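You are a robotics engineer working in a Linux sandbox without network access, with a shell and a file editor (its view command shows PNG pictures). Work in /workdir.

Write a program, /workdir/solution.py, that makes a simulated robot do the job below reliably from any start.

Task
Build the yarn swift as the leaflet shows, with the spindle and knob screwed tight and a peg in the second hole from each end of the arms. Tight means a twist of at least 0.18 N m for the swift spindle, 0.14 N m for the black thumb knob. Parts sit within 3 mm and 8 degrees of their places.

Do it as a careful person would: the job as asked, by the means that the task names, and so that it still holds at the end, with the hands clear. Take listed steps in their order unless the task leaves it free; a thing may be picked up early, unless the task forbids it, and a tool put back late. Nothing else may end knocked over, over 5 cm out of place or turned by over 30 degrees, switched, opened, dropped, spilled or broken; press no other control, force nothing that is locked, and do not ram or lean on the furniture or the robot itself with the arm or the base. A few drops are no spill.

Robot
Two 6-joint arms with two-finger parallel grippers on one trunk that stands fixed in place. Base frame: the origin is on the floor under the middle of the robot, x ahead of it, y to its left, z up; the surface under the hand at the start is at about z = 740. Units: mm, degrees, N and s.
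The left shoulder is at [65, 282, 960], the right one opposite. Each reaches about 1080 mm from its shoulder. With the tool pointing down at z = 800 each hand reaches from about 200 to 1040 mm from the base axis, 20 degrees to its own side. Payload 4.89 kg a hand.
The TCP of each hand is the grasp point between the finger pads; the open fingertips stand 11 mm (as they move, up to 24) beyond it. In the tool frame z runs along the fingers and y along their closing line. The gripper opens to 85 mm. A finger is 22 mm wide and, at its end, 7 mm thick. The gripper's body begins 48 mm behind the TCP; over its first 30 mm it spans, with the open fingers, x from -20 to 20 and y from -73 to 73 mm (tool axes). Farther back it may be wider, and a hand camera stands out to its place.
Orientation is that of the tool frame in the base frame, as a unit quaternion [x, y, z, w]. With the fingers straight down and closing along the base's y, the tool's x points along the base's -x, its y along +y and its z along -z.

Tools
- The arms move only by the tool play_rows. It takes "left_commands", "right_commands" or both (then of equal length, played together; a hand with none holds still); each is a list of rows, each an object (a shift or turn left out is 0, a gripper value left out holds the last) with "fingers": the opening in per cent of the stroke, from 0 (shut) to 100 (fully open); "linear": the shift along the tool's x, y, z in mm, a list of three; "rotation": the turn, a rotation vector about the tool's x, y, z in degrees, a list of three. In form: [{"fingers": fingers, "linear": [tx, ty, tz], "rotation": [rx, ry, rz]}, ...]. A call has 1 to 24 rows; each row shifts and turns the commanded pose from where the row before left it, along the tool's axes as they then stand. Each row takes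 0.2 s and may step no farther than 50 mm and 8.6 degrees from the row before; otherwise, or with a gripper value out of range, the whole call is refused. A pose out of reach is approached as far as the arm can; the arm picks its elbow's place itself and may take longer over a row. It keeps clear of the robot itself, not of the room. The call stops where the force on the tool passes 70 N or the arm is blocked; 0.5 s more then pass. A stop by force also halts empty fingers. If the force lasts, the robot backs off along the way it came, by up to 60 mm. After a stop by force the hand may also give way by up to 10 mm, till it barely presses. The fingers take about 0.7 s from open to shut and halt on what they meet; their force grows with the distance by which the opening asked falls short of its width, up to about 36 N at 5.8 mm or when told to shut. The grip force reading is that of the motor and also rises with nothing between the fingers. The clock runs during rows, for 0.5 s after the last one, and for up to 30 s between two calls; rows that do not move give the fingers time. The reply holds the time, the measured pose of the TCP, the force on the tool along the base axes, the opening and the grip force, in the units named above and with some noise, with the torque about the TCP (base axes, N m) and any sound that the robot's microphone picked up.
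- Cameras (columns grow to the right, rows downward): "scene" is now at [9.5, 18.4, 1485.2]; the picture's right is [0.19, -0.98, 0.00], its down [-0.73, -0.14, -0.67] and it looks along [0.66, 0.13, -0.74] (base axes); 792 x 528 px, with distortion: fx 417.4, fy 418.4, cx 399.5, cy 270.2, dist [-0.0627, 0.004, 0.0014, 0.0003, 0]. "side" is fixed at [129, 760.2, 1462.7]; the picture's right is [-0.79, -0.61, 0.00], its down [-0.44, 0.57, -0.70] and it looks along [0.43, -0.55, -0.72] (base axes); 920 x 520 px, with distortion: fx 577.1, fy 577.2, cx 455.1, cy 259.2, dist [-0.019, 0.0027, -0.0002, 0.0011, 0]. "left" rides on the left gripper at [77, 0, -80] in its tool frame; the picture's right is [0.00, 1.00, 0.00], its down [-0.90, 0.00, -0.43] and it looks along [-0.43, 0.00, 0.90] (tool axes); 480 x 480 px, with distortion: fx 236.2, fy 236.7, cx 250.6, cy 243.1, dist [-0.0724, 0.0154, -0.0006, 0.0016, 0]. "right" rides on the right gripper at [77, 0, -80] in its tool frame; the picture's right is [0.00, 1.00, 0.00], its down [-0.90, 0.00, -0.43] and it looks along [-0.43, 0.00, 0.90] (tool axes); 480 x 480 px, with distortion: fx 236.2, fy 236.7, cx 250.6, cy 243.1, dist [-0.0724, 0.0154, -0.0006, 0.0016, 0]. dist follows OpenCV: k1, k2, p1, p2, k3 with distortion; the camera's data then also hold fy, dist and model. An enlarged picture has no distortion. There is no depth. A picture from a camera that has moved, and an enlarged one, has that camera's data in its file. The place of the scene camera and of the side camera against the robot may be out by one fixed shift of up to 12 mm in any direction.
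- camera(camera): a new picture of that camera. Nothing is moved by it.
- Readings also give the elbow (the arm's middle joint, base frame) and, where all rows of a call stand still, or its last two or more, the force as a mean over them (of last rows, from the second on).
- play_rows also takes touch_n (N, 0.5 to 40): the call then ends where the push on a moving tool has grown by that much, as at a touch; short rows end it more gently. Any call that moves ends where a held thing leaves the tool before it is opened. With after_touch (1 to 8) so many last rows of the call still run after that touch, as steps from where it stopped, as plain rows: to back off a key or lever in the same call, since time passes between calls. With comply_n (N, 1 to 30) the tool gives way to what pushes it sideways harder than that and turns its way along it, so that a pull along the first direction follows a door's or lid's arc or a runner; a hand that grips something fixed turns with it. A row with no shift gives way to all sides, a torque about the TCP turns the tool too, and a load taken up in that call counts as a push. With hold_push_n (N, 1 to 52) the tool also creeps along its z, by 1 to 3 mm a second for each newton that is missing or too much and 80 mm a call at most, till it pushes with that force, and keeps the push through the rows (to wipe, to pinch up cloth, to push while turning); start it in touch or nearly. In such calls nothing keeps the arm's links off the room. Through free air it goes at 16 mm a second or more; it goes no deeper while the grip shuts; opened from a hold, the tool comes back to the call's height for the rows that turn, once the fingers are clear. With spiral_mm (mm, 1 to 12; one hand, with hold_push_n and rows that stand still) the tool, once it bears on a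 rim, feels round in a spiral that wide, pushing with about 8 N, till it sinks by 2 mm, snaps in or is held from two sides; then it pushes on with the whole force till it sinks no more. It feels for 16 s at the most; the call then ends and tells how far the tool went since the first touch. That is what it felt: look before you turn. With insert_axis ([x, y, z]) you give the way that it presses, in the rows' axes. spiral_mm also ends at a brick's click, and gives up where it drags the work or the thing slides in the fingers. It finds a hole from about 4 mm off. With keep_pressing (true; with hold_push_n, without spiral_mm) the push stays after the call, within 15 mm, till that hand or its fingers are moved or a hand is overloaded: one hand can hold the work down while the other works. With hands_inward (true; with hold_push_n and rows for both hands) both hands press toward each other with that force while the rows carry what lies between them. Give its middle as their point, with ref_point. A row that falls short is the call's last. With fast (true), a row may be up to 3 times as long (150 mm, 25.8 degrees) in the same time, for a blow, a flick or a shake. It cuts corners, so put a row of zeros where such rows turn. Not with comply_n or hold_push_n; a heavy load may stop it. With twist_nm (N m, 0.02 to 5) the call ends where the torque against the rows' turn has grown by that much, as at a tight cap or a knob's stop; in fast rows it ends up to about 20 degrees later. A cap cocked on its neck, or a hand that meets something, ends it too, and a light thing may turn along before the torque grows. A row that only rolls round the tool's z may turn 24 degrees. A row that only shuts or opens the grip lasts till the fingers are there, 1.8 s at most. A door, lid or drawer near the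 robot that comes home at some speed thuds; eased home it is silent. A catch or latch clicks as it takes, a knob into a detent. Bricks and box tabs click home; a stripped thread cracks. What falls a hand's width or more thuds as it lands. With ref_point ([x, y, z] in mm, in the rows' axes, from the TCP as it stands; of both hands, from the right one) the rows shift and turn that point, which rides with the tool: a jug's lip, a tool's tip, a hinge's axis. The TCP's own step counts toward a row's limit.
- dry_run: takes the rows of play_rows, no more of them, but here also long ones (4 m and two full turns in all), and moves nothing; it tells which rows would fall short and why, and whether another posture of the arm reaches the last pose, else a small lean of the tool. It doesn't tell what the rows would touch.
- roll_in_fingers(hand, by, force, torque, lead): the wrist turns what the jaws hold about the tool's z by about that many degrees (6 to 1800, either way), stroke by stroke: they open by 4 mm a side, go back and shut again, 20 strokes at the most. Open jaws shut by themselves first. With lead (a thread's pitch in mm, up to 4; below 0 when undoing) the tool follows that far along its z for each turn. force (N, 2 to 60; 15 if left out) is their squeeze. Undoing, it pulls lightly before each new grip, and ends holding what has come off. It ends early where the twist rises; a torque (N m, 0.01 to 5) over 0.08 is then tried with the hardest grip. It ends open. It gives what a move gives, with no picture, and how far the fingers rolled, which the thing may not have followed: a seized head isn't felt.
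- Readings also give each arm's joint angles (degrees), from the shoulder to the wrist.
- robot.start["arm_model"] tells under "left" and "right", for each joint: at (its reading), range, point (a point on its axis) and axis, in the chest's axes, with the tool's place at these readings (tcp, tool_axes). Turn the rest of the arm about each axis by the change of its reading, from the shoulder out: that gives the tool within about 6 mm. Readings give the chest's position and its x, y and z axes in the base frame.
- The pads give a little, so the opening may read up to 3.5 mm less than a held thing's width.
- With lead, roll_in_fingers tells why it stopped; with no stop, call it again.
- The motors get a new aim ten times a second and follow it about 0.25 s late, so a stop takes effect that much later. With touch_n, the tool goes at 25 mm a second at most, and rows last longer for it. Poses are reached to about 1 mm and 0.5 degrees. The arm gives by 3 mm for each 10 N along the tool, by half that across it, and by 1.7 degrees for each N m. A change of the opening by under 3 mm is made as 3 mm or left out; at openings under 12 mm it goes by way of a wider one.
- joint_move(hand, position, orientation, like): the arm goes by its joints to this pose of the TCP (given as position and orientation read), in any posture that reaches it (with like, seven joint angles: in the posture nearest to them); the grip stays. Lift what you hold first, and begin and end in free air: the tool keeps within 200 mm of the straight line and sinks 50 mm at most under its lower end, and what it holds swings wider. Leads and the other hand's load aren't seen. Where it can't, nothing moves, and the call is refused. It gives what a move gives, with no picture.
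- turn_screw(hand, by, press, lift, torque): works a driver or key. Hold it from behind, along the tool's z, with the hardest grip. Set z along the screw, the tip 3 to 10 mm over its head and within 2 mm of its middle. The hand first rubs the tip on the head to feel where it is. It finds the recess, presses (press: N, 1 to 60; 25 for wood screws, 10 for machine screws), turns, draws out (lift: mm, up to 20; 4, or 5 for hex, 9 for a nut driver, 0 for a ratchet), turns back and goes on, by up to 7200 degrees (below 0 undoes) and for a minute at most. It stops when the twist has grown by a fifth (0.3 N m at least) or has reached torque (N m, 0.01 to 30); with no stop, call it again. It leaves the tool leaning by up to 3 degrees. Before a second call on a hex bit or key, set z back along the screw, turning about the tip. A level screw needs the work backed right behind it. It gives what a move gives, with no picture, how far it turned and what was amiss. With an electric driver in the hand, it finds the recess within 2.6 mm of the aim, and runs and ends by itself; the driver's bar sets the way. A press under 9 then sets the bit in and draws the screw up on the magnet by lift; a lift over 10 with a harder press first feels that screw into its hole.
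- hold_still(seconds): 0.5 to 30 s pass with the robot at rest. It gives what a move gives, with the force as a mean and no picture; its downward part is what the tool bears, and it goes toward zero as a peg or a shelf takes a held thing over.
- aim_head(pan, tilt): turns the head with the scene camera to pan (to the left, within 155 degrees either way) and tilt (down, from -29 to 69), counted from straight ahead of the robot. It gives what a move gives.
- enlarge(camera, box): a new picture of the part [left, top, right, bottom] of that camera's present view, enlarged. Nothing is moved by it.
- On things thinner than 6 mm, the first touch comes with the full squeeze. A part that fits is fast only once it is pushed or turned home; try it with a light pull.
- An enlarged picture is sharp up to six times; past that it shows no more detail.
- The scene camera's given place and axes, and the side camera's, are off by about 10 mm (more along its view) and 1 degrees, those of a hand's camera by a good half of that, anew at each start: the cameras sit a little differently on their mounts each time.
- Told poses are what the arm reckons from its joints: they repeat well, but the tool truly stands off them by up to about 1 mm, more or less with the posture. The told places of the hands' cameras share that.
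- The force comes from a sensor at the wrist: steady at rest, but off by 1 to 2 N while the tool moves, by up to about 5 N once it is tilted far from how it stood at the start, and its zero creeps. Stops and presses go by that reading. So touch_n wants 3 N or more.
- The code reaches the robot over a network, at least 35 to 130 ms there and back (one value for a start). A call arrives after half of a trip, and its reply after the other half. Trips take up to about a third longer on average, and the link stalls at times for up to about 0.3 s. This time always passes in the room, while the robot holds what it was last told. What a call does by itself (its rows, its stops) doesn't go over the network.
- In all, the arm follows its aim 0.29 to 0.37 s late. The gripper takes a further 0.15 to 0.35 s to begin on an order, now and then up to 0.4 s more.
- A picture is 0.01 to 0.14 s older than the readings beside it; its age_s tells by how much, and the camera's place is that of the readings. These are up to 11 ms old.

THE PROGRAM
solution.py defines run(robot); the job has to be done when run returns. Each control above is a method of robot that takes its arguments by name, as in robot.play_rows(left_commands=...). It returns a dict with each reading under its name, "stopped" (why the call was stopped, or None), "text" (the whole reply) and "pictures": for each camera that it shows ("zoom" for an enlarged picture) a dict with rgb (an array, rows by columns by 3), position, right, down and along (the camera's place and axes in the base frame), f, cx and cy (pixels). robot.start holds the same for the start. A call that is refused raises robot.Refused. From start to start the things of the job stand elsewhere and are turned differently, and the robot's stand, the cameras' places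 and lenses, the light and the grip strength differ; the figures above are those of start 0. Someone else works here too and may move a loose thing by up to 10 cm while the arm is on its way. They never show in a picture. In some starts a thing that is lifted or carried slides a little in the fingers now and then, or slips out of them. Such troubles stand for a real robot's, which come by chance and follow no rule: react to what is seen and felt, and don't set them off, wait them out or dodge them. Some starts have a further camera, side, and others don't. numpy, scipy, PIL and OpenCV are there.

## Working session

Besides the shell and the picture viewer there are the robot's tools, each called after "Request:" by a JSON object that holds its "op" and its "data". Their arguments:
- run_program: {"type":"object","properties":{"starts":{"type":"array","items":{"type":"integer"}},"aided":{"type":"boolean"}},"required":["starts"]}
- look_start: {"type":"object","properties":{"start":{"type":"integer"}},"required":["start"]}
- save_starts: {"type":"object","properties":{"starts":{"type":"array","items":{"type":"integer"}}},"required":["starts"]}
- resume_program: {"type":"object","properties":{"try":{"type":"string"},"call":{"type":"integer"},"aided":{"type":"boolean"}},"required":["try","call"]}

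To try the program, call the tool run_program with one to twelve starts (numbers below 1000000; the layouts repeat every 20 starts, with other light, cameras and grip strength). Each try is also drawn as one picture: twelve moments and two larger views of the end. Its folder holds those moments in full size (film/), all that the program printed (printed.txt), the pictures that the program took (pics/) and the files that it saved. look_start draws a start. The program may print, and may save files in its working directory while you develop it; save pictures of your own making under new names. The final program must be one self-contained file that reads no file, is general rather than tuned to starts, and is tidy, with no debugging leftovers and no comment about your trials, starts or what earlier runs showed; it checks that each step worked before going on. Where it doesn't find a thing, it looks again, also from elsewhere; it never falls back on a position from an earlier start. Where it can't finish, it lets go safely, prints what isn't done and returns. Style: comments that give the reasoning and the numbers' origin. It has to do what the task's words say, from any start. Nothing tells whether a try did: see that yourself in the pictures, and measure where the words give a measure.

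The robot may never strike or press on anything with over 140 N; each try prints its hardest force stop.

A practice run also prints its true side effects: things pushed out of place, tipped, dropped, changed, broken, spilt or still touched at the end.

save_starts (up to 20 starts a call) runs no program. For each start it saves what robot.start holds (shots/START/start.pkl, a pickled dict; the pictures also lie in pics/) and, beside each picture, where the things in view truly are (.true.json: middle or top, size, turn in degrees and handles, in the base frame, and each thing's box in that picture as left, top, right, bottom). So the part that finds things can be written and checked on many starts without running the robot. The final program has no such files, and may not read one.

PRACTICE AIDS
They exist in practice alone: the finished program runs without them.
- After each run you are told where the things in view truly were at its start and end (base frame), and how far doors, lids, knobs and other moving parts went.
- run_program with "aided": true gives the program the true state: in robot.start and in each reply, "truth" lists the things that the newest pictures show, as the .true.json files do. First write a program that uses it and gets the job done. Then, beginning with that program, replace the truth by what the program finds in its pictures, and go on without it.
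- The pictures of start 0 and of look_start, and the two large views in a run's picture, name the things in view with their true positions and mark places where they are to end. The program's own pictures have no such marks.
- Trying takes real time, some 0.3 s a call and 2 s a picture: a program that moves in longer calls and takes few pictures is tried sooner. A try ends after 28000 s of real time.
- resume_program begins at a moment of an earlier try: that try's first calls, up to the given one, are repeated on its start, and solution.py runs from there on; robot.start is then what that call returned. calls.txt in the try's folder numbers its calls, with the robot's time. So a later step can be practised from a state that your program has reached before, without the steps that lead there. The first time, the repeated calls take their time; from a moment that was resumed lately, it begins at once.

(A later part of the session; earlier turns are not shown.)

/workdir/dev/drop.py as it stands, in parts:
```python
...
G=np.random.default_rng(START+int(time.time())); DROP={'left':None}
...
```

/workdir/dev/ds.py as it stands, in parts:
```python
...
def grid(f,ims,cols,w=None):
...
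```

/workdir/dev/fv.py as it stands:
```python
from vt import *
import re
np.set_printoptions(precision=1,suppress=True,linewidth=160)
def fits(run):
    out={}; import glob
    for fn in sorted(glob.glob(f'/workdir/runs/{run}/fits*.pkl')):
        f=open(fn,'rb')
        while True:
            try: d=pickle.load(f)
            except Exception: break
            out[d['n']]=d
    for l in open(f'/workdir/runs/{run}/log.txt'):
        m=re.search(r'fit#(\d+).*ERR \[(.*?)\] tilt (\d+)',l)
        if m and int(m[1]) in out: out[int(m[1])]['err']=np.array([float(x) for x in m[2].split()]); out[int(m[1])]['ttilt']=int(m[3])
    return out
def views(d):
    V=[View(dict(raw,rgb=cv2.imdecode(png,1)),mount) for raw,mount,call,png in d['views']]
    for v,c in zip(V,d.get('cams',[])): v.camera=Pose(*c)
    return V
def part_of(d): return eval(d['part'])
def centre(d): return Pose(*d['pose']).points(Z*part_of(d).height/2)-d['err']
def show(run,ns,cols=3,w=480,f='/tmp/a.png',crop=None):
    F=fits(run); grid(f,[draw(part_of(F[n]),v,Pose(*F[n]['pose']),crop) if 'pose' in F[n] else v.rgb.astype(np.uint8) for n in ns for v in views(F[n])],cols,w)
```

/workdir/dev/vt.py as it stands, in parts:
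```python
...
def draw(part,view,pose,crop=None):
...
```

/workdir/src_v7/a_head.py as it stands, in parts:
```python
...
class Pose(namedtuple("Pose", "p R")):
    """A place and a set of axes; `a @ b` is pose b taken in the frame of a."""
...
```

Request:
{"op": "run_program", "data": {"starts": [100,101,103,104,106,107,110,111,113,114,115,119], "aided": true}}

```text
start 100: the program ran to its end; ended at 695 s after 386 calls; force stops 0; side effects: none; picture: runs/052_start100/film.png
truly, at the start (base frame, mm): notched swift foot middle [701.0, 131.0, 752.0], turned 49.0 degrees; swift cross foot middle [693.0, 348.0, 758.0], turned -2.0 degrees; wooden spacer middle [540.0, -159.0, 757.0], turned -29.0 degrees; nylon bearing ring middle [613.0, -129.0, 750.0], turned -13.0 degrees; brass washer middle [552.0, -313.0, 748.0], turned -84.0 degrees; pale swift arm middle [663.0, 550.0, 755.0], turned -25.0 degrees; dark swift arm middle [693.0, 401.0, 755.0], turned 179.0 degrees; yarn peg middle [803.0, -98.0, 800.0], turned -86.0 degrees; yarn peg middle [807.0, -173.0, 800.0], turned -86.0 degrees; yarn peg middle [812.0, -248.0, 800.0], turned -86.0 degrees; yarn peg middle [732.0, -253.0, 800.0], turned -86.0 degrees; swift spindle middle [723.0, -103.0, 801.0], turned -86.0 degrees; black thumb knob middle [541.0, -257.0, 756.0], turned 25.0 degrees; parts board middle [695.0, 428.0, 743.0], turned -92.0 degrees; parts board middle [692.0, -180.0, 754.0], turned -86.0 degrees; leaflet middle [1001.0, 183.0, 873.0], turned -88.0 degrees
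truly, at the end (base frame, mm): notched swift foot middle [651.0, 123.0, 752.0], turned 45.0 degrees; swift cross foot middle [651.0, 123.0, 752.0], turned -45.0 degrees; wooden spacer middle [540.0, -159.0, 757.0], turned -29.0 degrees; nylon bearing ring middle [613.0, -129.0, 750.0], turned -13.0 degrees; brass washer middle [552.0, -313.0, 748.0], turned -84.0 degrees; pale swift arm middle [663.0, 550.0, 755.0], turned -25.0 degrees; dark swift arm middle [693.0, 401.0, 755.0], turned 179.0 degrees; yarn peg middle [803.0, -98.0, 800.0], turned -86.0 degrees; yarn peg middle [807.0, -173.0, 800.0], turned -86.0 degrees; yarn peg middle [812.0, -248.0, 800.0], turned -86.0 degrees; yarn peg middle [732.0, -253.0, 800.0], turned -86.0 degrees; swift spindle middle [621.0, -220.0, 756.0], turned -1.0 degrees; black thumb knob middle [541.0, -257.0, 756.0], turned 25.0 degrees; parts board middle [695.0, 428.0, 743.0], turned -92.0 degrees
685 stopped, because the spindle is nowhere to be seen

start 101: the program ran to its end; ended at 1274 s after 657 calls; force stops 0; side effects: none; picture: runs/052_start101/film.png
truly, at the start (base frame, mm): notched swift foot middle [605.0, 14.0, 752.0], turned 178.0 degrees; swift cross foot middle [600.0, 310.0, 757.0], turned 174.0 degrees; wooden spacer middle [548.0, -101.0, 757.0], turned -37.0 degrees; nylon bearing ring middle [432.0, -114.0, 750.0], turned -121.0 degrees; brass washer middle [519.0, -264.0, 750.0], turned 104.0 degrees; pale swift arm middle [603.0, 517.0, 755.0], turned -2.0 degrees; dark swift arm middle [600.0, 437.0, 755.0], turned -2.0 degrees; yarn peg middle [710.0, -124.0, 800.0], turned -89.0 degrees; yarn peg middle [710.0, -199.0, 800.0], turned -89.0 degrees; yarn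 peg middle [711.0, -274.0, 800.0], turned -89.0 degrees; yarn peg middle [631.0, -275.0, 800.0], turned -89.0 degrees; swift spindle middle [630.0, -125.0, 801.0], turned -89.0 degrees; black thumb knob middle [439.0, -289.0, 756.0], turned 107.0 degrees; parts board middle [595.0, -201.0, 754.0], turned -89.0 degrees; leaflet middle [929.0, 280.0, 873.0], turned -97.0 degrees; parts board middle [600.0, 437.0, 743.0], turned -92.0 degrees
truly, at the end (base frame, mm): notched swift foot middle [556.0, 103.0, 752.0], turned 135.0 degrees; swift cross foot middle [556.0, 103.0, 752.0], turned -134.0 degrees; wooden spacer middle [548.0, -101.0, 757.0], turned -37.0 degrees; nylon bearing ring middle [432.0, -114.0, 750.0], turned -121.0 degrees; brass washer middle [519.0, -264.0, 750.0], turned 104.0 degrees; pale swift arm middle [603.0, 517.0, 755.0], turned -2.0 degrees; dark swift arm middle [600.0, 437.0, 755.0], turned -2.0 degrees; yarn peg middle [721.0, -127.0, 804.0], turned -97.0 degrees; yarn peg middle [710.0, -199.0, 800.0], turned -89.0 degrees; yarn peg middle [711.0, -274.0, 800.0], turned -89.0 degrees; yarn peg middle [631.0, -275.0, 800.0], turned -89.0 degrees; swift spindle middle [498.0, -396.0, 751.0], turned 172.0 degrees; black thumb knob middle [439.0, -289.0, 756.0], turned 107.0 degrees; parts board middle [600.0, 437.0, 743.0], turned -92.0 degrees; parts board middle [595.0, -201.0, 754.0], turned -89.0 degrees
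1261 stopped, because the spindle is nowhere to be seen

start 103: the program ran to its end; ended at 4271 s after 2546 calls; force stops 0; side effects: swift peg0 on the floor; swift peg1 on the floor; swift peg2 on the floor; picture: runs/052_start103/film.png
truly, at the start (base frame, mm): notched swift foot middle [565.0, 173.0, 752.0], turned -32.0 degrees; swift cross foot middle [531.0, 414.0, 758.0], turned 3.0 degrees; wooden spacer middle [509.0, -174.0, 757.0], turned 109.0 degrees; nylon bearing ring middle [382.0, -31.0, 750.0], turned -104.0 degrees; brass washer middle [399.0, -214.0, 750.0], turned -159.0 degrees; pale swift arm middle [524.0, 574.0, 755.0], turned 3.0 degrees; dark swift arm middle [528.0, 494.0, 755.0], turned 3.0 degrees; yarn peg middle [653.0, -41.0, 800.0], turned -86.0 degrees; yarn peg middle [658.0, -115.0, 800.0], turned -86.0 degrees; yarn peg middle [664.0, -190.0, 800.0], turned -86.0 degrees; yarn peg middle [584.0, -196.0, 800.0], turned -86.0 degrees; swift spindle middle [573.0, -47.0, 801.0], turned -86.0 degrees; black thumb knob middle [433.0, -292.0, 750.0], turned -13.0 degrees; leaflet middle [869.0, 239.0, 873.0], turned -89.0 degrees; parts board middle [528.0, 494.0, 743.0], turned -87.0 degrees; parts board middle [544.0, -124.0, 754.0], turned -86.0 degrees
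truly, at the end (base frame, mm): notched swift foot middle [490.0, 221.0, 752.0], turned -56.0 degrees; swift cross foot middle [490.0, 221.0, 752.0], turned 35.0 degrees; wooden spacer middle [490.0, 222.0, 791.0], turned 78.0 degrees; nylon bearing ring middle [490.0, 221.0, 806.0], turned 60.0 degrees; brass washer middle [490.0, 221.0, 833.0], turned -79.0 degrees; pale swift arm middle [491.0, 221.0, 820.0], turned -158.0 degrees; dark swift arm middle [491.0, 221.0, 820.0], turned -68.0 degrees; yarn peg middle [259.0, 293.0, 9.0], turned -55.0 degrees; yarn peg middle [43.0, 492.0, 9.0], turned 74.0 degrees; yarn peg middle [390.0, -181.0, 9.0], turned 172.0 degrees; yarn peg middle [641.0, 281.0, 866.0], turned -174.0 degrees; swift spindle middle [490.0, 221.0, 796.0], turned -109.0 degrees; black thumb knob middle [490.0, 221.0, 849.0], turned -81.0 degrees; parts board middle [528.0, 494.0, 743.0], turned -87.0 degrees
4259 stopped, because the peg is nowhere to be seen

start 104: the program ran to its end; ended at 809 s after 394 calls; force stops 0; side effects: none; picture: runs/052_start104/film.png
truly, at the start (base frame, mm): notched swift foot middle [577.0, 71.0, 752.0], turned -180.0 degrees; swift cross foot middle [508.0, 220.0, 758.0], turned -15.0 degrees; wooden spacer middle [471.0, -400.0, 757.0], turned 170.0 degrees; nylon bearing ring middle [390.0, -301.0, 750.0], turned 23.0 degrees; brass washer middle [517.0, -267.0, 750.0], turned 63.0 degrees; pale swift arm middle [549.0, 375.0, 755.0], turned -15.0 degrees; dark swift arm middle [529.0, 298.0, 755.0], turned -15.0 degrees; yarn peg middle [651.0, -277.0, 800.0], turned -99.0 degrees; yarn peg middle [638.0, -351.0, 800.0], turned -99.0 degrees; yarn peg middle [626.0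, -425.0, 800.0], turned -99.0 degrees; yarn peg middle [547.0, -412.0, 800.0], turned -99.0 degrees; swift spindle middle [572.0, -264.0, 801.0], turned -99.0 degrees; black thumb knob middle [389.0, -401.0, 756.0], turned -137.0 degrees; leaflet middle [865.0, 72.0, 873.0], turned -83.0 degrees; parts board middle [525.0, -332.0, 754.0], turned -99.0 degrees; parts board middle [529.0, 298.0, 743.0], turned -105.0 degrees
truly, at the end (base frame, mm): notched swift foot middle [576.0, -13.0, 752.0], turned 135.0 degrees; swift cross foot middle [576.0, -13.0, 752.0], turned 45.0 degrees; wooden spacer middle [471.0, -400.0, 757.0], turned 170.0 degrees; nylon bearing ring middle [390.0, -301.0, 750.0], turned 23.0 degrees; brass washer middle [517.0, -267.0, 750.0], turned 63.0 degrees; pale swift arm middle [549.0, 375.0, 755.0], turned -15.0 degrees; dark swift arm middle [529.0, 298.0, 755.0], turned -15.0 degrees; yarn peg middle [651.0, -277.0, 800.0], turned -99.0 degrees; yarn peg middle [638.0, -351.0, 800.0], turned -99.0 degrees; yarn peg middle [626.0, -425.0, 800.0], turned -99.0 degrees; yarn peg middle [547.0, -412.0, 800.0], turned -99.0 degrees; swift spindle middle [532.0, -527.0, 751.0], turned -7.0 degrees; black thumb knob middle [389.0, -401.0, 756.0], turned -137.0 degrees; parts board middle [525.0, -332.0, 754.0], turned -99.0 degrees; parts board middle [529.0, 298.0, 743.0], turned -105.0 degrees
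797 stopped, because the spindle is nowhere to be seen

start 106: the program ran to its end; ended at 986 s after 503 calls; force stops 0; side effects: none; picture: runs/052_start106/film.png
truly, at the start (base frame, mm): notched swift foot middle [572.0, 147.0, 752.0], turned -23.0 degrees; swift cross foot middle [546.0, 298.0, 758.0], turned -16.0 degrees; wooden spacer middle [426.0, -376.0, 751.0], turned 88.0 degrees; nylon bearing ring middle [525.0, -214.0, 750.0], turned -39.0 degrees; brass washer middle [435.0, -173.0, 750.0], turned 90.0 degrees; pale swift arm middle [552.0, 484.0, 755.0], turned -10.0 degrees; dark swift arm middle [589.0, 384.0, 755.0], turned -1.0 degrees; yarn peg middle [702.0, -159.0, 800.0], turned -88.0 degrees; yarn peg middle [704.0, -234.0, 800.0], turned -88.0 degrees; yarn peg middle [707.0, -309.0, 800.0], turned -88.0 degrees; yarn peg middle [627.0, -312.0, 800.0], turned -88.0 degrees; swift spindle middle [622.0, -162.0, 801.0], turned -88.0 degrees; black thumb knob middle [434.0, -272.0, 756.0], turned 49.0 degrees; parts board middle [589.0, -238.0, 754.0], turned -88.0 degrees; parts board middle [589.0, 384.0, 743.0], turned -91.0 degrees; leaflet middle [921.0, 125.0, 873.0], turned -81.0 degrees
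truly, at the end (base frame, mm): notched swift foot middle [571.0, 67.0, 752.0], turned 135.0 degrees; swift cross foot middle [571.0, 67.0, 752.0], turned 45.0 degrees; wooden spacer middle [426.0, -376.0, 751.0], turned 88.0 degrees; nylon bearing ring middle [525.0, -214.0, 750.0], turned -39.0 degrees; brass washer middle [435.0, -173.0, 750.0], turned 90.0 degrees; pale swift arm middle [552.0, 484.0, 755.0], turned -10.0 degrees; dark swift arm middle [589.0, 384.0, 755.0], turned -1.0 degrees; yarn peg middle [702.0, -159.0, 800.0], turned -88.0 degrees; yarn peg middle [704.0, -234.0, 800.0], turned -88.0 degrees; yarn peg middle [707.0, -309.0, 800.0], turned -88.0 degrees; yarn peg middle [627.0, -312.0, 800.0], turned -88.0 degrees; swift spindle middle [526.0, -299.0, 756.0], turned -3.0 degrees; black thumb knob middle [434.0, -272.0, 756.0], turned 49.0 degrees; parts board middle [589.0, 384.0, 743.0], turned -91.0 degrees; parts board middle [589.0, -238.0, 754.0], turned -88.0 degrees
972 stopped, because the spindle is nowhere to be seen

start 107: the program ran to its end; ended at 1012 s after 557 calls; force stops 0; side effects: none; picture: runs/052_start107/film.png
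truly, at the start (base frame, mm): notched swift foot middle [604.0, -18.0, 752.0], turned -140.0 degrees; swift cross foot middle [595.0, 210.0, 758.0], turned 0.0 degrees; wooden spacer middle [491.0, -452.0, 757.0], turned 75.0 degrees; nylon bearing ring middle [424.0, -282.0, 748.0], turned -79.0 degrees; brass washer middle [426.0, -409.0, 747.0], turned -52.0 degrees; pale swift arm middle [551.0, 390.0, 755.0], turned 173.0 degrees; dark swift arm middle [595.0, 290.0, 755.0], turned 0.0 degrees; yarn peg middle [710.0, -275.0, 800.0], turned -90.0 degrees; yarn peg middle [710.0, -350.0, 800.0], turned -90.0 degrees; yarn peg middle [710.0, -425.0, 800.0], turned -90.0 degrees; yarn peg middle [630.0, -425.0, 800.0], turned -90.0 degrees; swift spindle middle [630.0, -275.0, 801.0], turned -90.0 degrees; black thumb knob middle [616.0, -381.0, 756.0], turned -156.0 degrees; parts board middle [595.0, -350.0, 754.0], turned -90.0 degrees; parts board middle [595.0, 290.0, 743.0], turned -90.0 degrees; leaflet middle [930.0, 52.0, 873.0], turned -81.0 degrees
truly, at the end (base frame, mm): notched swift foot middle [555.0, -9.0, 752.0], turned -134.0 degrees; swift cross foot middle [555.0, -10.0, 752.0], turned -44.0 degrees; wooden spacer middle [491.0, -452.0, 757.0], turned 75.0 degrees; nylon bearing ring middle [424.0, -282.0, 748.0], turned -79.0 degrees; brass washer middle [426.0, -409.0, 747.0], turned -52.0 degrees; pale swift arm middle [551.0, 390.0, 755.0], turned 172.0 degrees; dark swift arm middle [595.0, 290.0, 755.0], turned 0.0 degrees; yarn peg middle [710.0, -275.0, 800.0], turned -90.0 degrees; yarn peg middle [710.0, -350.0, 800.0], turned -90.0 degrees; yarn peg middle [710.0, -425.0, 800.0], turned -90.0 degrees; yarn peg middle [630.0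, -425.0, 800.0], turned -90.0 degrees; swift spindle middle [526.0, -383.0, 757.0], turned 172.0 degrees; black thumb knob middle [616.0, -381.0, 756.0], turned -156.0 degrees; parts board middle [595.0, -350.0, 754.0], turned -90.0 degrees; parts board middle [595.0, 290.0, 743.0], turned -90.0 degrees
1001 stopped, because the spindle is nowhere to be seen

start 110: the program ran to its end; ended at 1696 s after 1037 calls; force stops 0; side effects: none; picture: runs/052_start110/film.png
truly, at the start (base frame, mm): notched swift foot middle [779.0, -112.0, 752.0], turned 23.0 degrees; swift cross foot middle [773.0, 190.0, 756.0], turned 5.0 degrees; wooden spacer middle [704.0, -251.0, 757.0], turned -139.0 degrees; nylon bearing ring middle [707.0, -320.0, 750.0], turned 77.0 degrees; brass washer middle [650.0, -477.0, 748.0], turned 163.0 degrees; pale swift arm middle [720.0, 391.0, 755.0], turned 6.0 degrees; dark swift arm middle [729.0, 312.0, 755.0], turned 6.0 degrees; yarn peg middle [860.0, -275.0, 800.0], turned -90.0 degrees; yarn peg middle [860.0, -350.0, 800.0], turned -90.0 degrees; yarn peg middle [860.0, -425.0, 800.0], turned -90.0 degrees; yarn peg middle [780.0, -425.0, 800.0], turned -90.0 degrees; swift spindle middle [780.0, -275.0, 801.0], turned -90.0 degrees; black thumb knob middle [579.0, -447.0, 754.0], turned 137.0 degrees; parts board middle [729.0, 312.0, 743.0], turned -84.0 degrees; parts board middle [745.0, -350.0, 754.0], turned -90.0 degrees
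truly, at the end (base frame, mm): notched swift foot middle [702.0, -5.0, 752.0], turned 32.0 degrees; swift cross foot middle [702.0, -5.0, 752.0], turned -57.0 degrees; wooden spacer middle [702.0, -5.0, 791.0], turned -160.0 degrees; nylon bearing ring middle [702.0, -6.0, 806.0], turned 74.0 degrees; brass washer middle [702.0, -6.0, 833.0], turned 71.0 degrees; pale swift arm middle [702.0, -6.0, 820.0], turned 31.0 degrees; dark swift arm middle [702.0, -6.0, 820.0], turned -58.0 degrees; yarn peg middle [592.0, -73.0, 866.0], turned 134.0 degrees; yarn peg middle [812.0, 61.0, 866.0], turned -58.0 degrees; yarn peg middle [771.0, -114.0, 866.0], turned -89.0 degrees; yarn peg middle [633.0, 102.0, 866.0], turned -90.0 degrees; swift spindle middle [702.0, -5.0, 796.0], turned -122.0 degrees; black thumb knob middle [702.0, -5.0, 849.0], turned -114.0 degrees; parts board middle [745.0, -350.0, 754.0], turned -90.0 degrees; parts board middle [729.0, 312.0, 743.0], turned -84.0 degrees
1684 done: set the four pegs

start 111: the program ran to its end; ended at 525 s after 286 calls; force stops 0; side effects: none; picture: runs/052_start111/film.png
truly, at the start (base frame, mm): notched swift foot middle [726.0, 231.0, 752.0], turned -4.0 degrees; swift cross foot middle [759.0, 365.0, 757.0], turned 157.0 degrees; wooden spacer middle [596.0, -125.0, 757.0], turned -164.0 degrees; nylon bearing ring middle [592.0, -63.0, 750.0], turned -12.0 degrees; brass washer middle [593.0, -282.0, 744.0], turned 98.0 degrees; pale swift arm middle [760.0, 623.0, 753.0], turned 6.0 degrees; dark swift arm middle [745.0, 490.0, 755.0], turned 0.0 degrees; yarn peg middle [849.0, -63.0, 800.0], turned -97.0 degrees; yarn peg middle [839.0, -138.0, 800.0], turned -97.0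 degrees; yarn peg middle [830.0, -212.0, 800.0], turned -97.0 degrees; yarn peg middle [751.0, -202.0, 800.0], turned -97.0 degrees; swift spindle middle [769.0, -53.0, 801.0], turned -97.0 degrees; black thumb knob middle [608.0, -211.0, 756.0], turned -3.0 degrees; parts board middle [725.0, -123.0, 754.0], turned -97.0 degrees; parts board middle [745.0, 490.0, 743.0], turned -90.0 degrees
truly, at the end (base frame, mm): notched swift foot middle [675.0, 137.0, 752.0], turned -44.0 degrees; swift cross foot middle [675.0, 138.0, 752.0], turned -135.0 degrees; wooden spacer middle [596.0, -125.0, 757.0], turned -164.0 degrees; nylon bearing ring middle [592.0, -63.0, 750.0], turned -12.0 degrees; brass washer middle [593.0, -282.0, 744.0], turned 98.0 degrees; pale swift arm middle [760.0, 623.0, 753.0], turned 6.0 degrees; dark swift arm middle [745.0, 490.0, 755.0], turned 0.0 degrees; yarn peg middle [849.0, -63.0, 800.0], turned -97.0 degrees; yarn peg middle [839.0, -138.0, 800.0], turned -97.0 degrees; yarn peg middle [830.0, -212.0, 800.0], turned -97.0 degrees; yarn peg middle [751.0, -202.0, 800.0], turned -97.0 degrees; swift spindle middle [675.0, -313.0, 751.0], turned -7.0 degrees; black thumb knob middle [608.0, -211.0, 756.0], turned -3.0 degrees; parts board middle [745.0, 490.0, 743.0], turned -90.0 degrees
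514 stopped, because the spindle is nowhere to be seen

start 113: the program ran to its end; ended at 2069 s after 1160 calls; force stops 0; side effects: none; picture: runs/052_start113/film.png
truly, at the start (base frame, mm): notched swift foot middle [669.0, -61.0, 752.0], turned 96.0 degrees; swift cross foot middle [589.0, 188.0, 758.0], turned 11.0 degrees; wooden spacer middle [612.0, -389.0, 757.0], turned 164.0 degrees; nylon bearing ring middle [482.0, -320.0, 749.0], turned 122.0 degrees; brass washer middle [576.0, -217.0, 744.0], turned -101.0 degrees; pale swift arm middle [675.0, 424.0, 753.0], turned 2.0 degrees; dark swift arm middle [626.0, 291.0, 755.0], turned -2.0 degrees; yarn peg middle [760.0, -275.0, 800.0], turned -90.0 degrees; yarn peg middle [760.0, -350.0, 800.0], turned -90.0 degrees; yarn peg middle [760.0, -425.0, 800.0], turned -90.0 degrees; yarn peg middle [680.0, -425.0, 800.0], turned -90.0 degrees; swift spindle middle [680.0, -275.0, 801.0], turned -90.0 degrees; black thumb knob middle [538.0, -456.0, 756.0], turned 39.0 degrees; leaflet middle [962.0, 76.0, 873.0], turned -92.0 degrees; parts board middle [645.0, -350.0, 754.0], turned -90.0 degrees; parts board middle [626.0, 291.0, 743.0], turned -92.0 degrees
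truly, at the end (base frame, mm): notched swift foot middle [605.0, 47.0, 752.0], turned 134.0 degrees; swift cross foot middle [605.0, 47.0, 752.0], turned 44.0 degrees; wooden spacer middle [605.0, 46.0, 791.0], turned 163.0 degrees; nylon bearing ring middle [605.0, 47.0, 806.0], turned 79.0 degrees; brass washer middle [605.0, 47.0, 833.0], turned 44.0 degrees; pale swift arm middle [605.0, 46.0, 820.0], turned -47.0 degrees; dark swift arm middle [605.0, 46.0, 820.0], turned 42.0 degrees; yarn peg middle [510.0, -40.0, 866.0], turned 14.0 degrees; yarn peg middle [701.0, 132.0, 866.0], turned -110.0 degrees; yarn peg middle [693.0, -47.0, 866.0], turned -90.0 degrees; yarn peg middle [518.0, 140.0, 866.0], turned -89.0 degrees; swift spindle middle [605.0, 47.0, 796.0], turned -95.0 degrees; black thumb knob middle [605.0, 47.0, 849.0], turned 137.0 degrees; parts board middle [645.0, -350.0, 754.0], turned -90.0 degrees; parts board middle [626.0, 291.0, 743.0], turned -92.0 degrees
2056 done: set the four pegs

start 114: the program ran to its end; ended at 1418 s after 830 calls; force stops 0; side effects: none; picture: runs/052_start114/film.png
truly, at the start (base frame, mm): notched swift foot middle [563.0, 96.0, 752.0], turned -112.0 degrees; swift cross foot middle [598.0, 312.0, 758.0], turned 0.0 degrees; wooden spacer middle [476.0, -340.0, 757.0], turned -14.0 degrees; nylon bearing ring middle [554.0, -133.0, 750.0], turned 147.0 degrees; brass washer middle [423.0, -261.0, 744.0], turned 87.0 degrees; pale swift arm middle [598.0, 472.0, 755.0], turned 0.0 degrees; dark swift arm middle [598.0, 392.0, 755.0], turned 0.0 degrees; yarn peg middle [710.0, -175.0, 800.0], turned -90.0 degrees; yarn peg middle [710.0, -250.0, 800.0], turned -90.0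 degrees; yarn peg middle [710.0, -325.0, 800.0], turned -90.0 degrees; yarn peg middle [630.0, -325.0, 800.0], turned -90.0 degrees; swift spindle middle [630.0, -175.0, 801.0], turned -90.0 degrees; black thumb knob middle [531.0, -343.0, 756.0], turned -82.0 degrees; parts board middle [595.0, -250.0, 754.0], turned -90.0 degrees; parts board middle [598.0, 392.0, 743.0], turned -90.0 degrees
truly, at the end (base frame, mm): notched swift foot middle [562.0, 65.0, 752.0], turned -140.0 degrees; swift cross foot middle [562.0, 65.0, 752.0], turned -49.0 degrees; wooden spacer middle [561.0, 64.0, 791.0], turned -14.0 degrees; nylon bearing ring middle [561.0, 65.0, 806.0], turned 107.0 degrees; brass washer middle [577.0, 55.0, 833.0], turned 32.0 degrees; pale swift arm middle [561.0, 65.0, 820.0], turned 39.0 degrees; dark swift arm middle [562.0, 65.0, 820.0], turned -51.0 degrees; yarn peg middle [710.0, -175.0, 800.0], turned -90.0 degrees; yarn peg middle [710.0, -250.0, 800.0], turned -90.0 degrees; yarn peg middle [710.0, -325.0, 800.0], turned -90.0 degrees; yarn peg middle [630.0, -325.0, 800.0], turned -90.0 degrees; swift spindle middle [562.0, 65.0, 796.0], turned -106.0 degrees; black thumb knob middle [580.0, 33.0, 844.0], turned -170.0 degrees; parts board middle [598.0, 392.0, 743.0], turned -90.0 degrees; parts board middle [595.0, -250.0, 754.0], turned -90.0 degrees
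1406 stopped, because the thumb knob could not be fitted

start 115: the program ran to its end; ended at 2020 s after 1189 calls; force stops 0; side effects: none; picture: runs/052_start115/film.png
truly, at the start (base frame, mm): notched swift foot middle [661.0, 119.0, 752.0], turned -70.0 degrees; swift cross foot middle [616.0, 350.0, 758.0], turned -10.0 degrees; wooden spacer middle [481.0, -191.0, 756.0], turned 11.0 degrees; nylon bearing ring middle [611.0, -70.0, 748.0], turned 157.0 degrees; brass washer middle [514.0, -125.0, 750.0], turned 102.0 degrees; pale swift arm middle [644.0, 507.0, 755.0], turned -10.0 degrees; dark swift arm middle [630.0, 429.0, 755.0], turned -10.0 degrees; yarn peg middle [760.0, -125.0, 800.0], turned -90.0 degrees; yarn peg middle [760.0, -200.0, 800.0], turned -90.0 degrees; yarn peg middle [760.0, -275.0, 800.0], turned -90.0 degrees; yarn peg middle [680.0, -275.0, 800.0], turned -90.0 degrees; swift spindle middle [680.0, -125.0, 801.0], turned -90.0 degrees; black thumb knob middle [589.0, -267.0, 756.0], turned -169.0 degrees; parts board middle [645.0, -200.0, 754.0], turned -90.0 degrees; parts board middle [630.0, 429.0, 743.0], turned -100.0 degrees; leaflet middle [951.0, 210.0, 873.0], turned -89.0 degrees
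truly, at the end (base frame, mm): notched swift foot middle [574.0, 176.0, 752.0], turned -54.0 degrees; swift cross foot middle [574.0, 176.0, 752.0], turned 37.0 degrees; wooden spacer middle [574.0, 176.0, 791.0], turned 2.0 degrees; nylon bearing ring middle [574.0, 177.0, 806.0], turned 80.0 degrees; brass washer middle [573.0, 176.0, 833.0], turned 116.0 degrees; pale swift arm middle [574.0, 177.0, 820.0], turned -54.0 degrees; dark swift arm middle [574.0, 177.0, 820.0], turned 36.0 degrees; yarn peg middle [677.0, 253.0, 866.0], turned -47.0 degrees; yarn peg middle [498.0, 280.0, 866.0], turned -90.0 degrees; yarn peg middle [470.0, 101.0, 866.0], turned -112.0 degrees; yarn peg middle [650.0, 73.0, 866.0], turned -91.0 degrees; swift spindle middle [574.0, 176.0, 796.0], turned -70.0 degrees; black thumb knob middle [574.0, 176.0, 849.0], turned -30.0 degrees; parts board middle [630.0, 429.0, 743.0], turned -100.0 degrees; parts board middle [645.0, -200.0, 754.0], turned -90.0 degrees
2008 done: set the four pegs

start 119: the program ran to its end; ended at 1498 s after 839 calls; force stops 0; side effects: none; picture: runs/052_start119/film.png
truly, at the start (base frame, mm): notched swift foot middle [624.0, -12.0, 752.0], turned -178.0 degrees; swift cross foot middle [627.0, 363.0, 758.0], turned 0.0 degrees; wooden spacer middle [585.0, -242.0, 757.0], turned 38.0 degrees; nylon bearing ring middle [552.0, -169.0, 750.0], turned -79.0 degrees; brass washer middle [737.0, -332.0, 744.0], turned 6.0 degrees; pale swift arm middle [655.0, 561.0, 755.0], turned -4.0 degrees; dark swift arm middle [626.0, 443.0, 755.0], turned 0.0 degrees; yarn peg middle [760.0, -125.0, 800.0], turned -90.0 degrees; yarn peg middle [760.0, -200.0, 800.0], turned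 -90.0 degrees; yarn peg middle [760.0, -275.0, 800.0], turned -90.0 degrees; yarn peg middle [680.0, -275.0, 800.0], turned -90.0 degrees; swift spindle middle [680.0, -125.0, 801.0], turned -90.0 degrees; black thumb knob middle [479.0, -267.0, 754.0], turned 46.0 degrees; parts board middle [626.0, 443.0, 743.0], turned -90.0 degrees; parts board middle [645.0, -200.0, 754.0], turned -90.0 degrees; leaflet middle [940.0, 282.0, 873.0], turned -87.0 degrees
truly, at the end (base frame, mm): notched swift foot middle [601.0, 102.0, 752.0], turned -136.0 degrees; swift cross foot middle [601.0, 103.0, 752.0], turned -45.0 degrees; wooden spacer middle [602.0, 102.0, 791.0], turned 150.0 degrees; nylon bearing ring middle [601.0, 102.0, 806.0], turned -78.0 degrees; brass washer middle [601.0, 102.0, 833.0], turned 61.0 degrees; pale swift arm middle [601.0, 102.0, 820.0], turned 45.0 degrees; dark swift arm middle [601.0, 102.0, 820.0], turned -45.0 degrees; yarn peg middle [760.0, -125.0, 800.0], turned -90.0 degrees; yarn peg middle [760.0, -200.0, 800.0], turned -90.0 degrees; yarn peg middle [760.0, -275.0, 800.0], turned -90.0 degrees; yarn peg middle [680.0, -275.0, 800.0], turned -90.0 degrees; swift spindle middle [601.0, 102.0, 796.0], turned -101.0 degrees; black thumb knob middle [586.0, -230.0, 761.0], turned 2.0 degrees; parts board middle [626.0, 443.0, 743.0], turned -90.0 degrees; parts board middle [645.0, -200.0, 754.0], turned -90.0 degrees
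1486 stopped, because the thumb knob could not be fitted
```

```bash
cd /workdir; for s in 111 100; do echo == $s; awk '/DROPPED spindle/{f=1} f' runs/052_start$s/log.txt | grep "spindle\|survey\|>>>" | cut -c1-185 | head -34; done
```

```text
== 111
 304.1 c178 DROPPED spindle [745.8  -6.4 920.9] [0, -4.230884962948344, 0]
 304.1 c178 >>> the spindle was dropped; starting this step again
 310.5 c184   fit#27 is_seated spindle q 0.06 [674.7 142.3 757.5] tilt 0.0 yaw 0.0 d [-0.8  5.7  6.5] | ERR [-13.3  97.3  60.5] tilt 98
 312.9 c186   fit#28 check spindle q 0.18 [667.8 142.3 748. ] tilt 0.0 yaw 0.0 d [-7.7  5.8  0. ] | ERR [-20.2  97.3  51. ] tilt 98
 315.1 c188   fit#29 check spindle q 0.22 [663.  150.2 748. ] tilt 0.0 yaw 0.0 d [-12.5  13.6   0. ] | ERR [-25.  105.2  51. ] tilt 98
 315.1 c188 >>> the spindle is not in its place
 318.3 c191     spot spindle 801 []
 318.3 c191   survey#30 right [ 745.9   -7.  1070.4]
 318.3 c191     spot spindle lying ['0.46@686,44']
 328.6 c195   fit#31 measure_loose spindle q 0.51 [731.   13.4 758.7] tilt 97.2 yaw 144.3 d [1.5 0.8 2.4] | ERR [-0.4 -0.3  1. ] tilt 98
 328.6 c195   fit#32 measure_loose spindle q 0.25 [644.1  74.7 745.4] tilt 85.0 yaw -34.8 d [  2.1  -1.1 -10.9] | ERR [ 0.3 -1.  -0.9] tilt 98
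 328.6 c195   fit#33 measure_loose spindle q 0.51 [731.   13.4 758.7] tilt 97.2 yaw 144.3 d [1.5 0.8 2.4] | ERR [-0.5 -0.3  1. ] tilt 98
 328.6 c195   fit#34 measure_loose spindle q 0.24 [643.2  77.1 762.7] tilt 92.8 yaw -35.4 d [1.2 1.3 6.4] | ERR [-0.9  0.8  9.1] tilt 98
 328.6 c195   grasp right spindle [731.   13.4 758.7] tilt 97.2 yaw 144.3 tool yaw -36 pitch 0 open 24 room 8.0
 328.6 c195   grasp left spindle [731.   13.4 758.7] tilt 97.2 yaw 144.3 tool yaw -36 pitch 0 open 24 room 8.0
 335.4 c198     spot spindle 801 []
 335.4 c198   survey#35 right [ 646.5 -193.5 1069.3]
 342.4 c201   fit#36 pick spindle q 0.55 [731.   13.3 758.7] tilt 97.2 yaw 144.1 d [-0. -0.  0.] | ERR [-0.4 -0.3  1. ] tilt 98
 372.5 c215     spot spindle 801 []
 372.5 c215   survey#37 right [ 672.3 -315.4 1069.4]
 372.5 c215     spot spindle lying ['0.19@673,-314']
 380.1 c219   fit#38 measure_loose spindle q 0.39 [ 663.1 -259.8  737.8] tilt 86.9 yaw -85.6 d [-11.4   0.6 -16.1] | ERR [ -7.8  -0.6 -10.3] tilt 98
 380.1 c219   fit#39 measure_loose spindle q 0.29 [ 670.2 -367.8  743.5] tilt 93.7 yaw 93.2 d [ -1.8   0.5 -10.4] | ERR [ -7.7  -1.  -11. ] tilt 98
 380.1 c219   fit#40 measure_loose spindle q 0.40 [ 663.1 -259.8  737.6] tilt 86.9 yaw -85.6 d [-11.5   0.6 -16.3] | ERR [ -7.8  -0.5 -10.4] tilt 98
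 380.1 c219   fit#41 measure_loose spindle q 0.27 [ 669.9 -367.2  749.2] tilt 97.2 yaw 92.9 d [-2.1  1.2 -4.7] | ERR [-7.9 -0.7 -8.6] tilt 98
 387.1 c222     spot spindle 801 []
 387.1 c222   survey#42 right [ 721.4  112.  1001.9]
 387.1 c222     spot spindle lying []
 394.0 c225     spot spindle 801 []
 394.0 c225   survey#43 right [ 744.9 -173.9 1071.1]
 394.0 c225     spot spindle lying ['0.16@678,-313']
 401.3 c228     spot spindle 801 []
 401.3 c228   survey#44 right [ 600.6 -250.8 1179.4]
 401.3 c228     spot spindle lying ['0.22@673,-315']
== 100
 361.0 c215 DROPPED spindle [704.8 -44.9 921.5] [0, -1.3068590048597368, 0]
 361.0 c215 >>> the spindle was dropped; starting this step again
 367.5 c221   fit#44 is_seated spindle q 0.09 [645.  124.4 757.7] tilt 0.0 yaw 0.0 d [-5.7  1.8  6.7] | ERR [-20.  219.4  52.7] tilt 90
 369.9 c223   fit#45 check spindle q 0.14 [645.5 116.4 748. ] tilt 0.0 yaw 0.0 d [-5.2 -6.3  0. ] | ERR [-19.5 211.4  43. ] tilt 90
 372.0 c225   fit#46 check spindle q 0.21 [641.3 121.2 748. ] tilt 0.0 yaw 0.0 d [-9.4 -1.4  0. ] | ERR [-23.7 216.2  43. ] tilt 90
 372.0 c225 >>> the spindle is not in its place
 375.4 c228     spot spindle 801 ['0.19@891,116', '0.16@887,241']
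 375.4 c228   survey#47 right [ 704.7  -45.  1070.6]
 375.4 c228     spot spindle lying ['0.46@666,-95']
 386.9 c232   fit#48 measure_loose spindle q 0.42 [700.  -53.  759.2] tilt 91.5 yaw -130.4 d [-0.6  0.9  3.4] | ERR [ 0.   0.9 -1.3] tilt 90
 386.9 c232   fit#49 measure_loose spindle q 0.24 [ 627.1 -136.7  754. ] tilt 93.7 yaw 48.1 d [-3.7 -0.4 -1.8] | ERR [-1.9 -1.6 -8.5] tilt 90
 386.9 c232   fit#50 measure_loose spindle q 0.42 [700.  -52.9 759.1] tilt 91.5 yaw -130.4 d [-0.6  1.   3.3] | ERR [ 0.   0.9 -1.4] tilt 90
 386.9 c232   fit#51 measure_loose spindle q 0.24 [ 627.  -136.6  754.1] tilt 93.8 yaw 48.0 d [-3.8 -0.3 -1.7] | ERR [-1.9 -1.5 -8.5] tilt 90
 386.9 c232   grasp right spindle [700.  -53.  759.2] tilt 91.5 yaw -130.4 tool yaw 50 pitch 0 open 24 room 8.0
 386.9 c232   grasp left spindle [700.  -53.  759.2] tilt 91.5 yaw -130.4 tool yaw 50 pitch 0 open 24 room 8.0
 392.9 c235     spot spindle 801 ['0.16@628,-123']
 392.9 c235   survey#52 right [ 619.8 -207.7 1070. ]
 399.7 c238   fit#53 pick spindle q 0.43 [700.1 -52.9 759.2] tilt 91.5 yaw -130.3 d [0.2 0.  0. ] | ERR [ 0.2  0.9 -1.3] tilt 90
 424.7 c251     spot spindle 801 []
 424.7 c251   survey#54 right [ 622.4 -223.2 1069.8]
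 424.7 c251     spot spindle lying ['0.41@623,-221']
 432.3 c255   fit#55 measure_loose spindle q 0.36 [ 608.4 -164.7  746.8] tilt 89.0 yaw -84.5 d [-13.5   2.6  -8.9] | ERR [-7.4  1.6 -8.3] tilt 97
 432.3 c255   fit#56 measure_loose spindle q 0.29 [ 618.1 -273.1  745.5] tilt 87.4 yaw 94.9 d [ -5.2   2.2 -10.1] | ERR [-7.6  0.6 -8. ] tilt 97
 432.3 c255   fit#57 measure_loose spindle q 0.36 [ 608.4 -164.6  746.9] tilt 89.5 yaw -84.4 d [-13.5   2.7  -8.8] | ERR [-7.3  1.7 -8.7] tilt 97
 432.3 c255   fit#58 measure_loose spindle q 0.29 [ 618.  -273.1  745.6] tilt 87.3 yaw 94.9 d [ -5.2   2.2 -10.1] | ERR [-7.6  0.7 -7.9] tilt 97
 438.8 c258     spot spindle 801 []
 438.8 c258   survey#59 right [719.5 114.9 999.6]
 438.8 c258     spot spindle lying ['0.17@820,-213']
 446.7 c262   fit#60 measure_loose spindle q 0.10 [ 862.7 -178.9  749.6] tilt 81.1 yaw -145.4 d [-4.8  8.3 -7.7] | ERR [197.8  10.8   2. ] tilt 97
 446.7 c262   fit#61 measure_loose spindle q 0.11 [ 775.5 -242.1  767.8] tilt 98.1 yaw 29.7 d [ 2.5 -2.8 10.6] | ERR [200.9   4.4   4.2] tilt 97
 446.7 c262   fit#62 measure_loose spindle q 0.10 [ 863.1 -179.3  749.2] tilt 80.8 yaw -145.9 d [-4.4  7.9 -8.1] | ERR [198.   10.8   1.8] tilt 97
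 446.7 c262   fit#63 measure_loose spindle q 0.11 [ 775.4 -242.1  768.1] tilt 98.2 yaw 29.8 d [ 2.5 -2.8 10.8] | ERR [200.8   4.4   4.4] tilt 97
 452.7 c265     spot spindle 801 ['0.17@621,-194']
 452.7 c265   survey#64 right [ 702.6 -196.1 1069.2]
```

```bash
cd /workdir/dev && python3 -c "
from fv import *
F=fits('052_start111'); G=fits('052_start100')
ims=[]
for d in (F[38],G[55]):
    for v in views(d): ims+= [draw(part_of(d),v,Pose(*d['pose']),None)]
grid('/tmp/a.png',ims,4,400)
"
```

```text
(no output)
```

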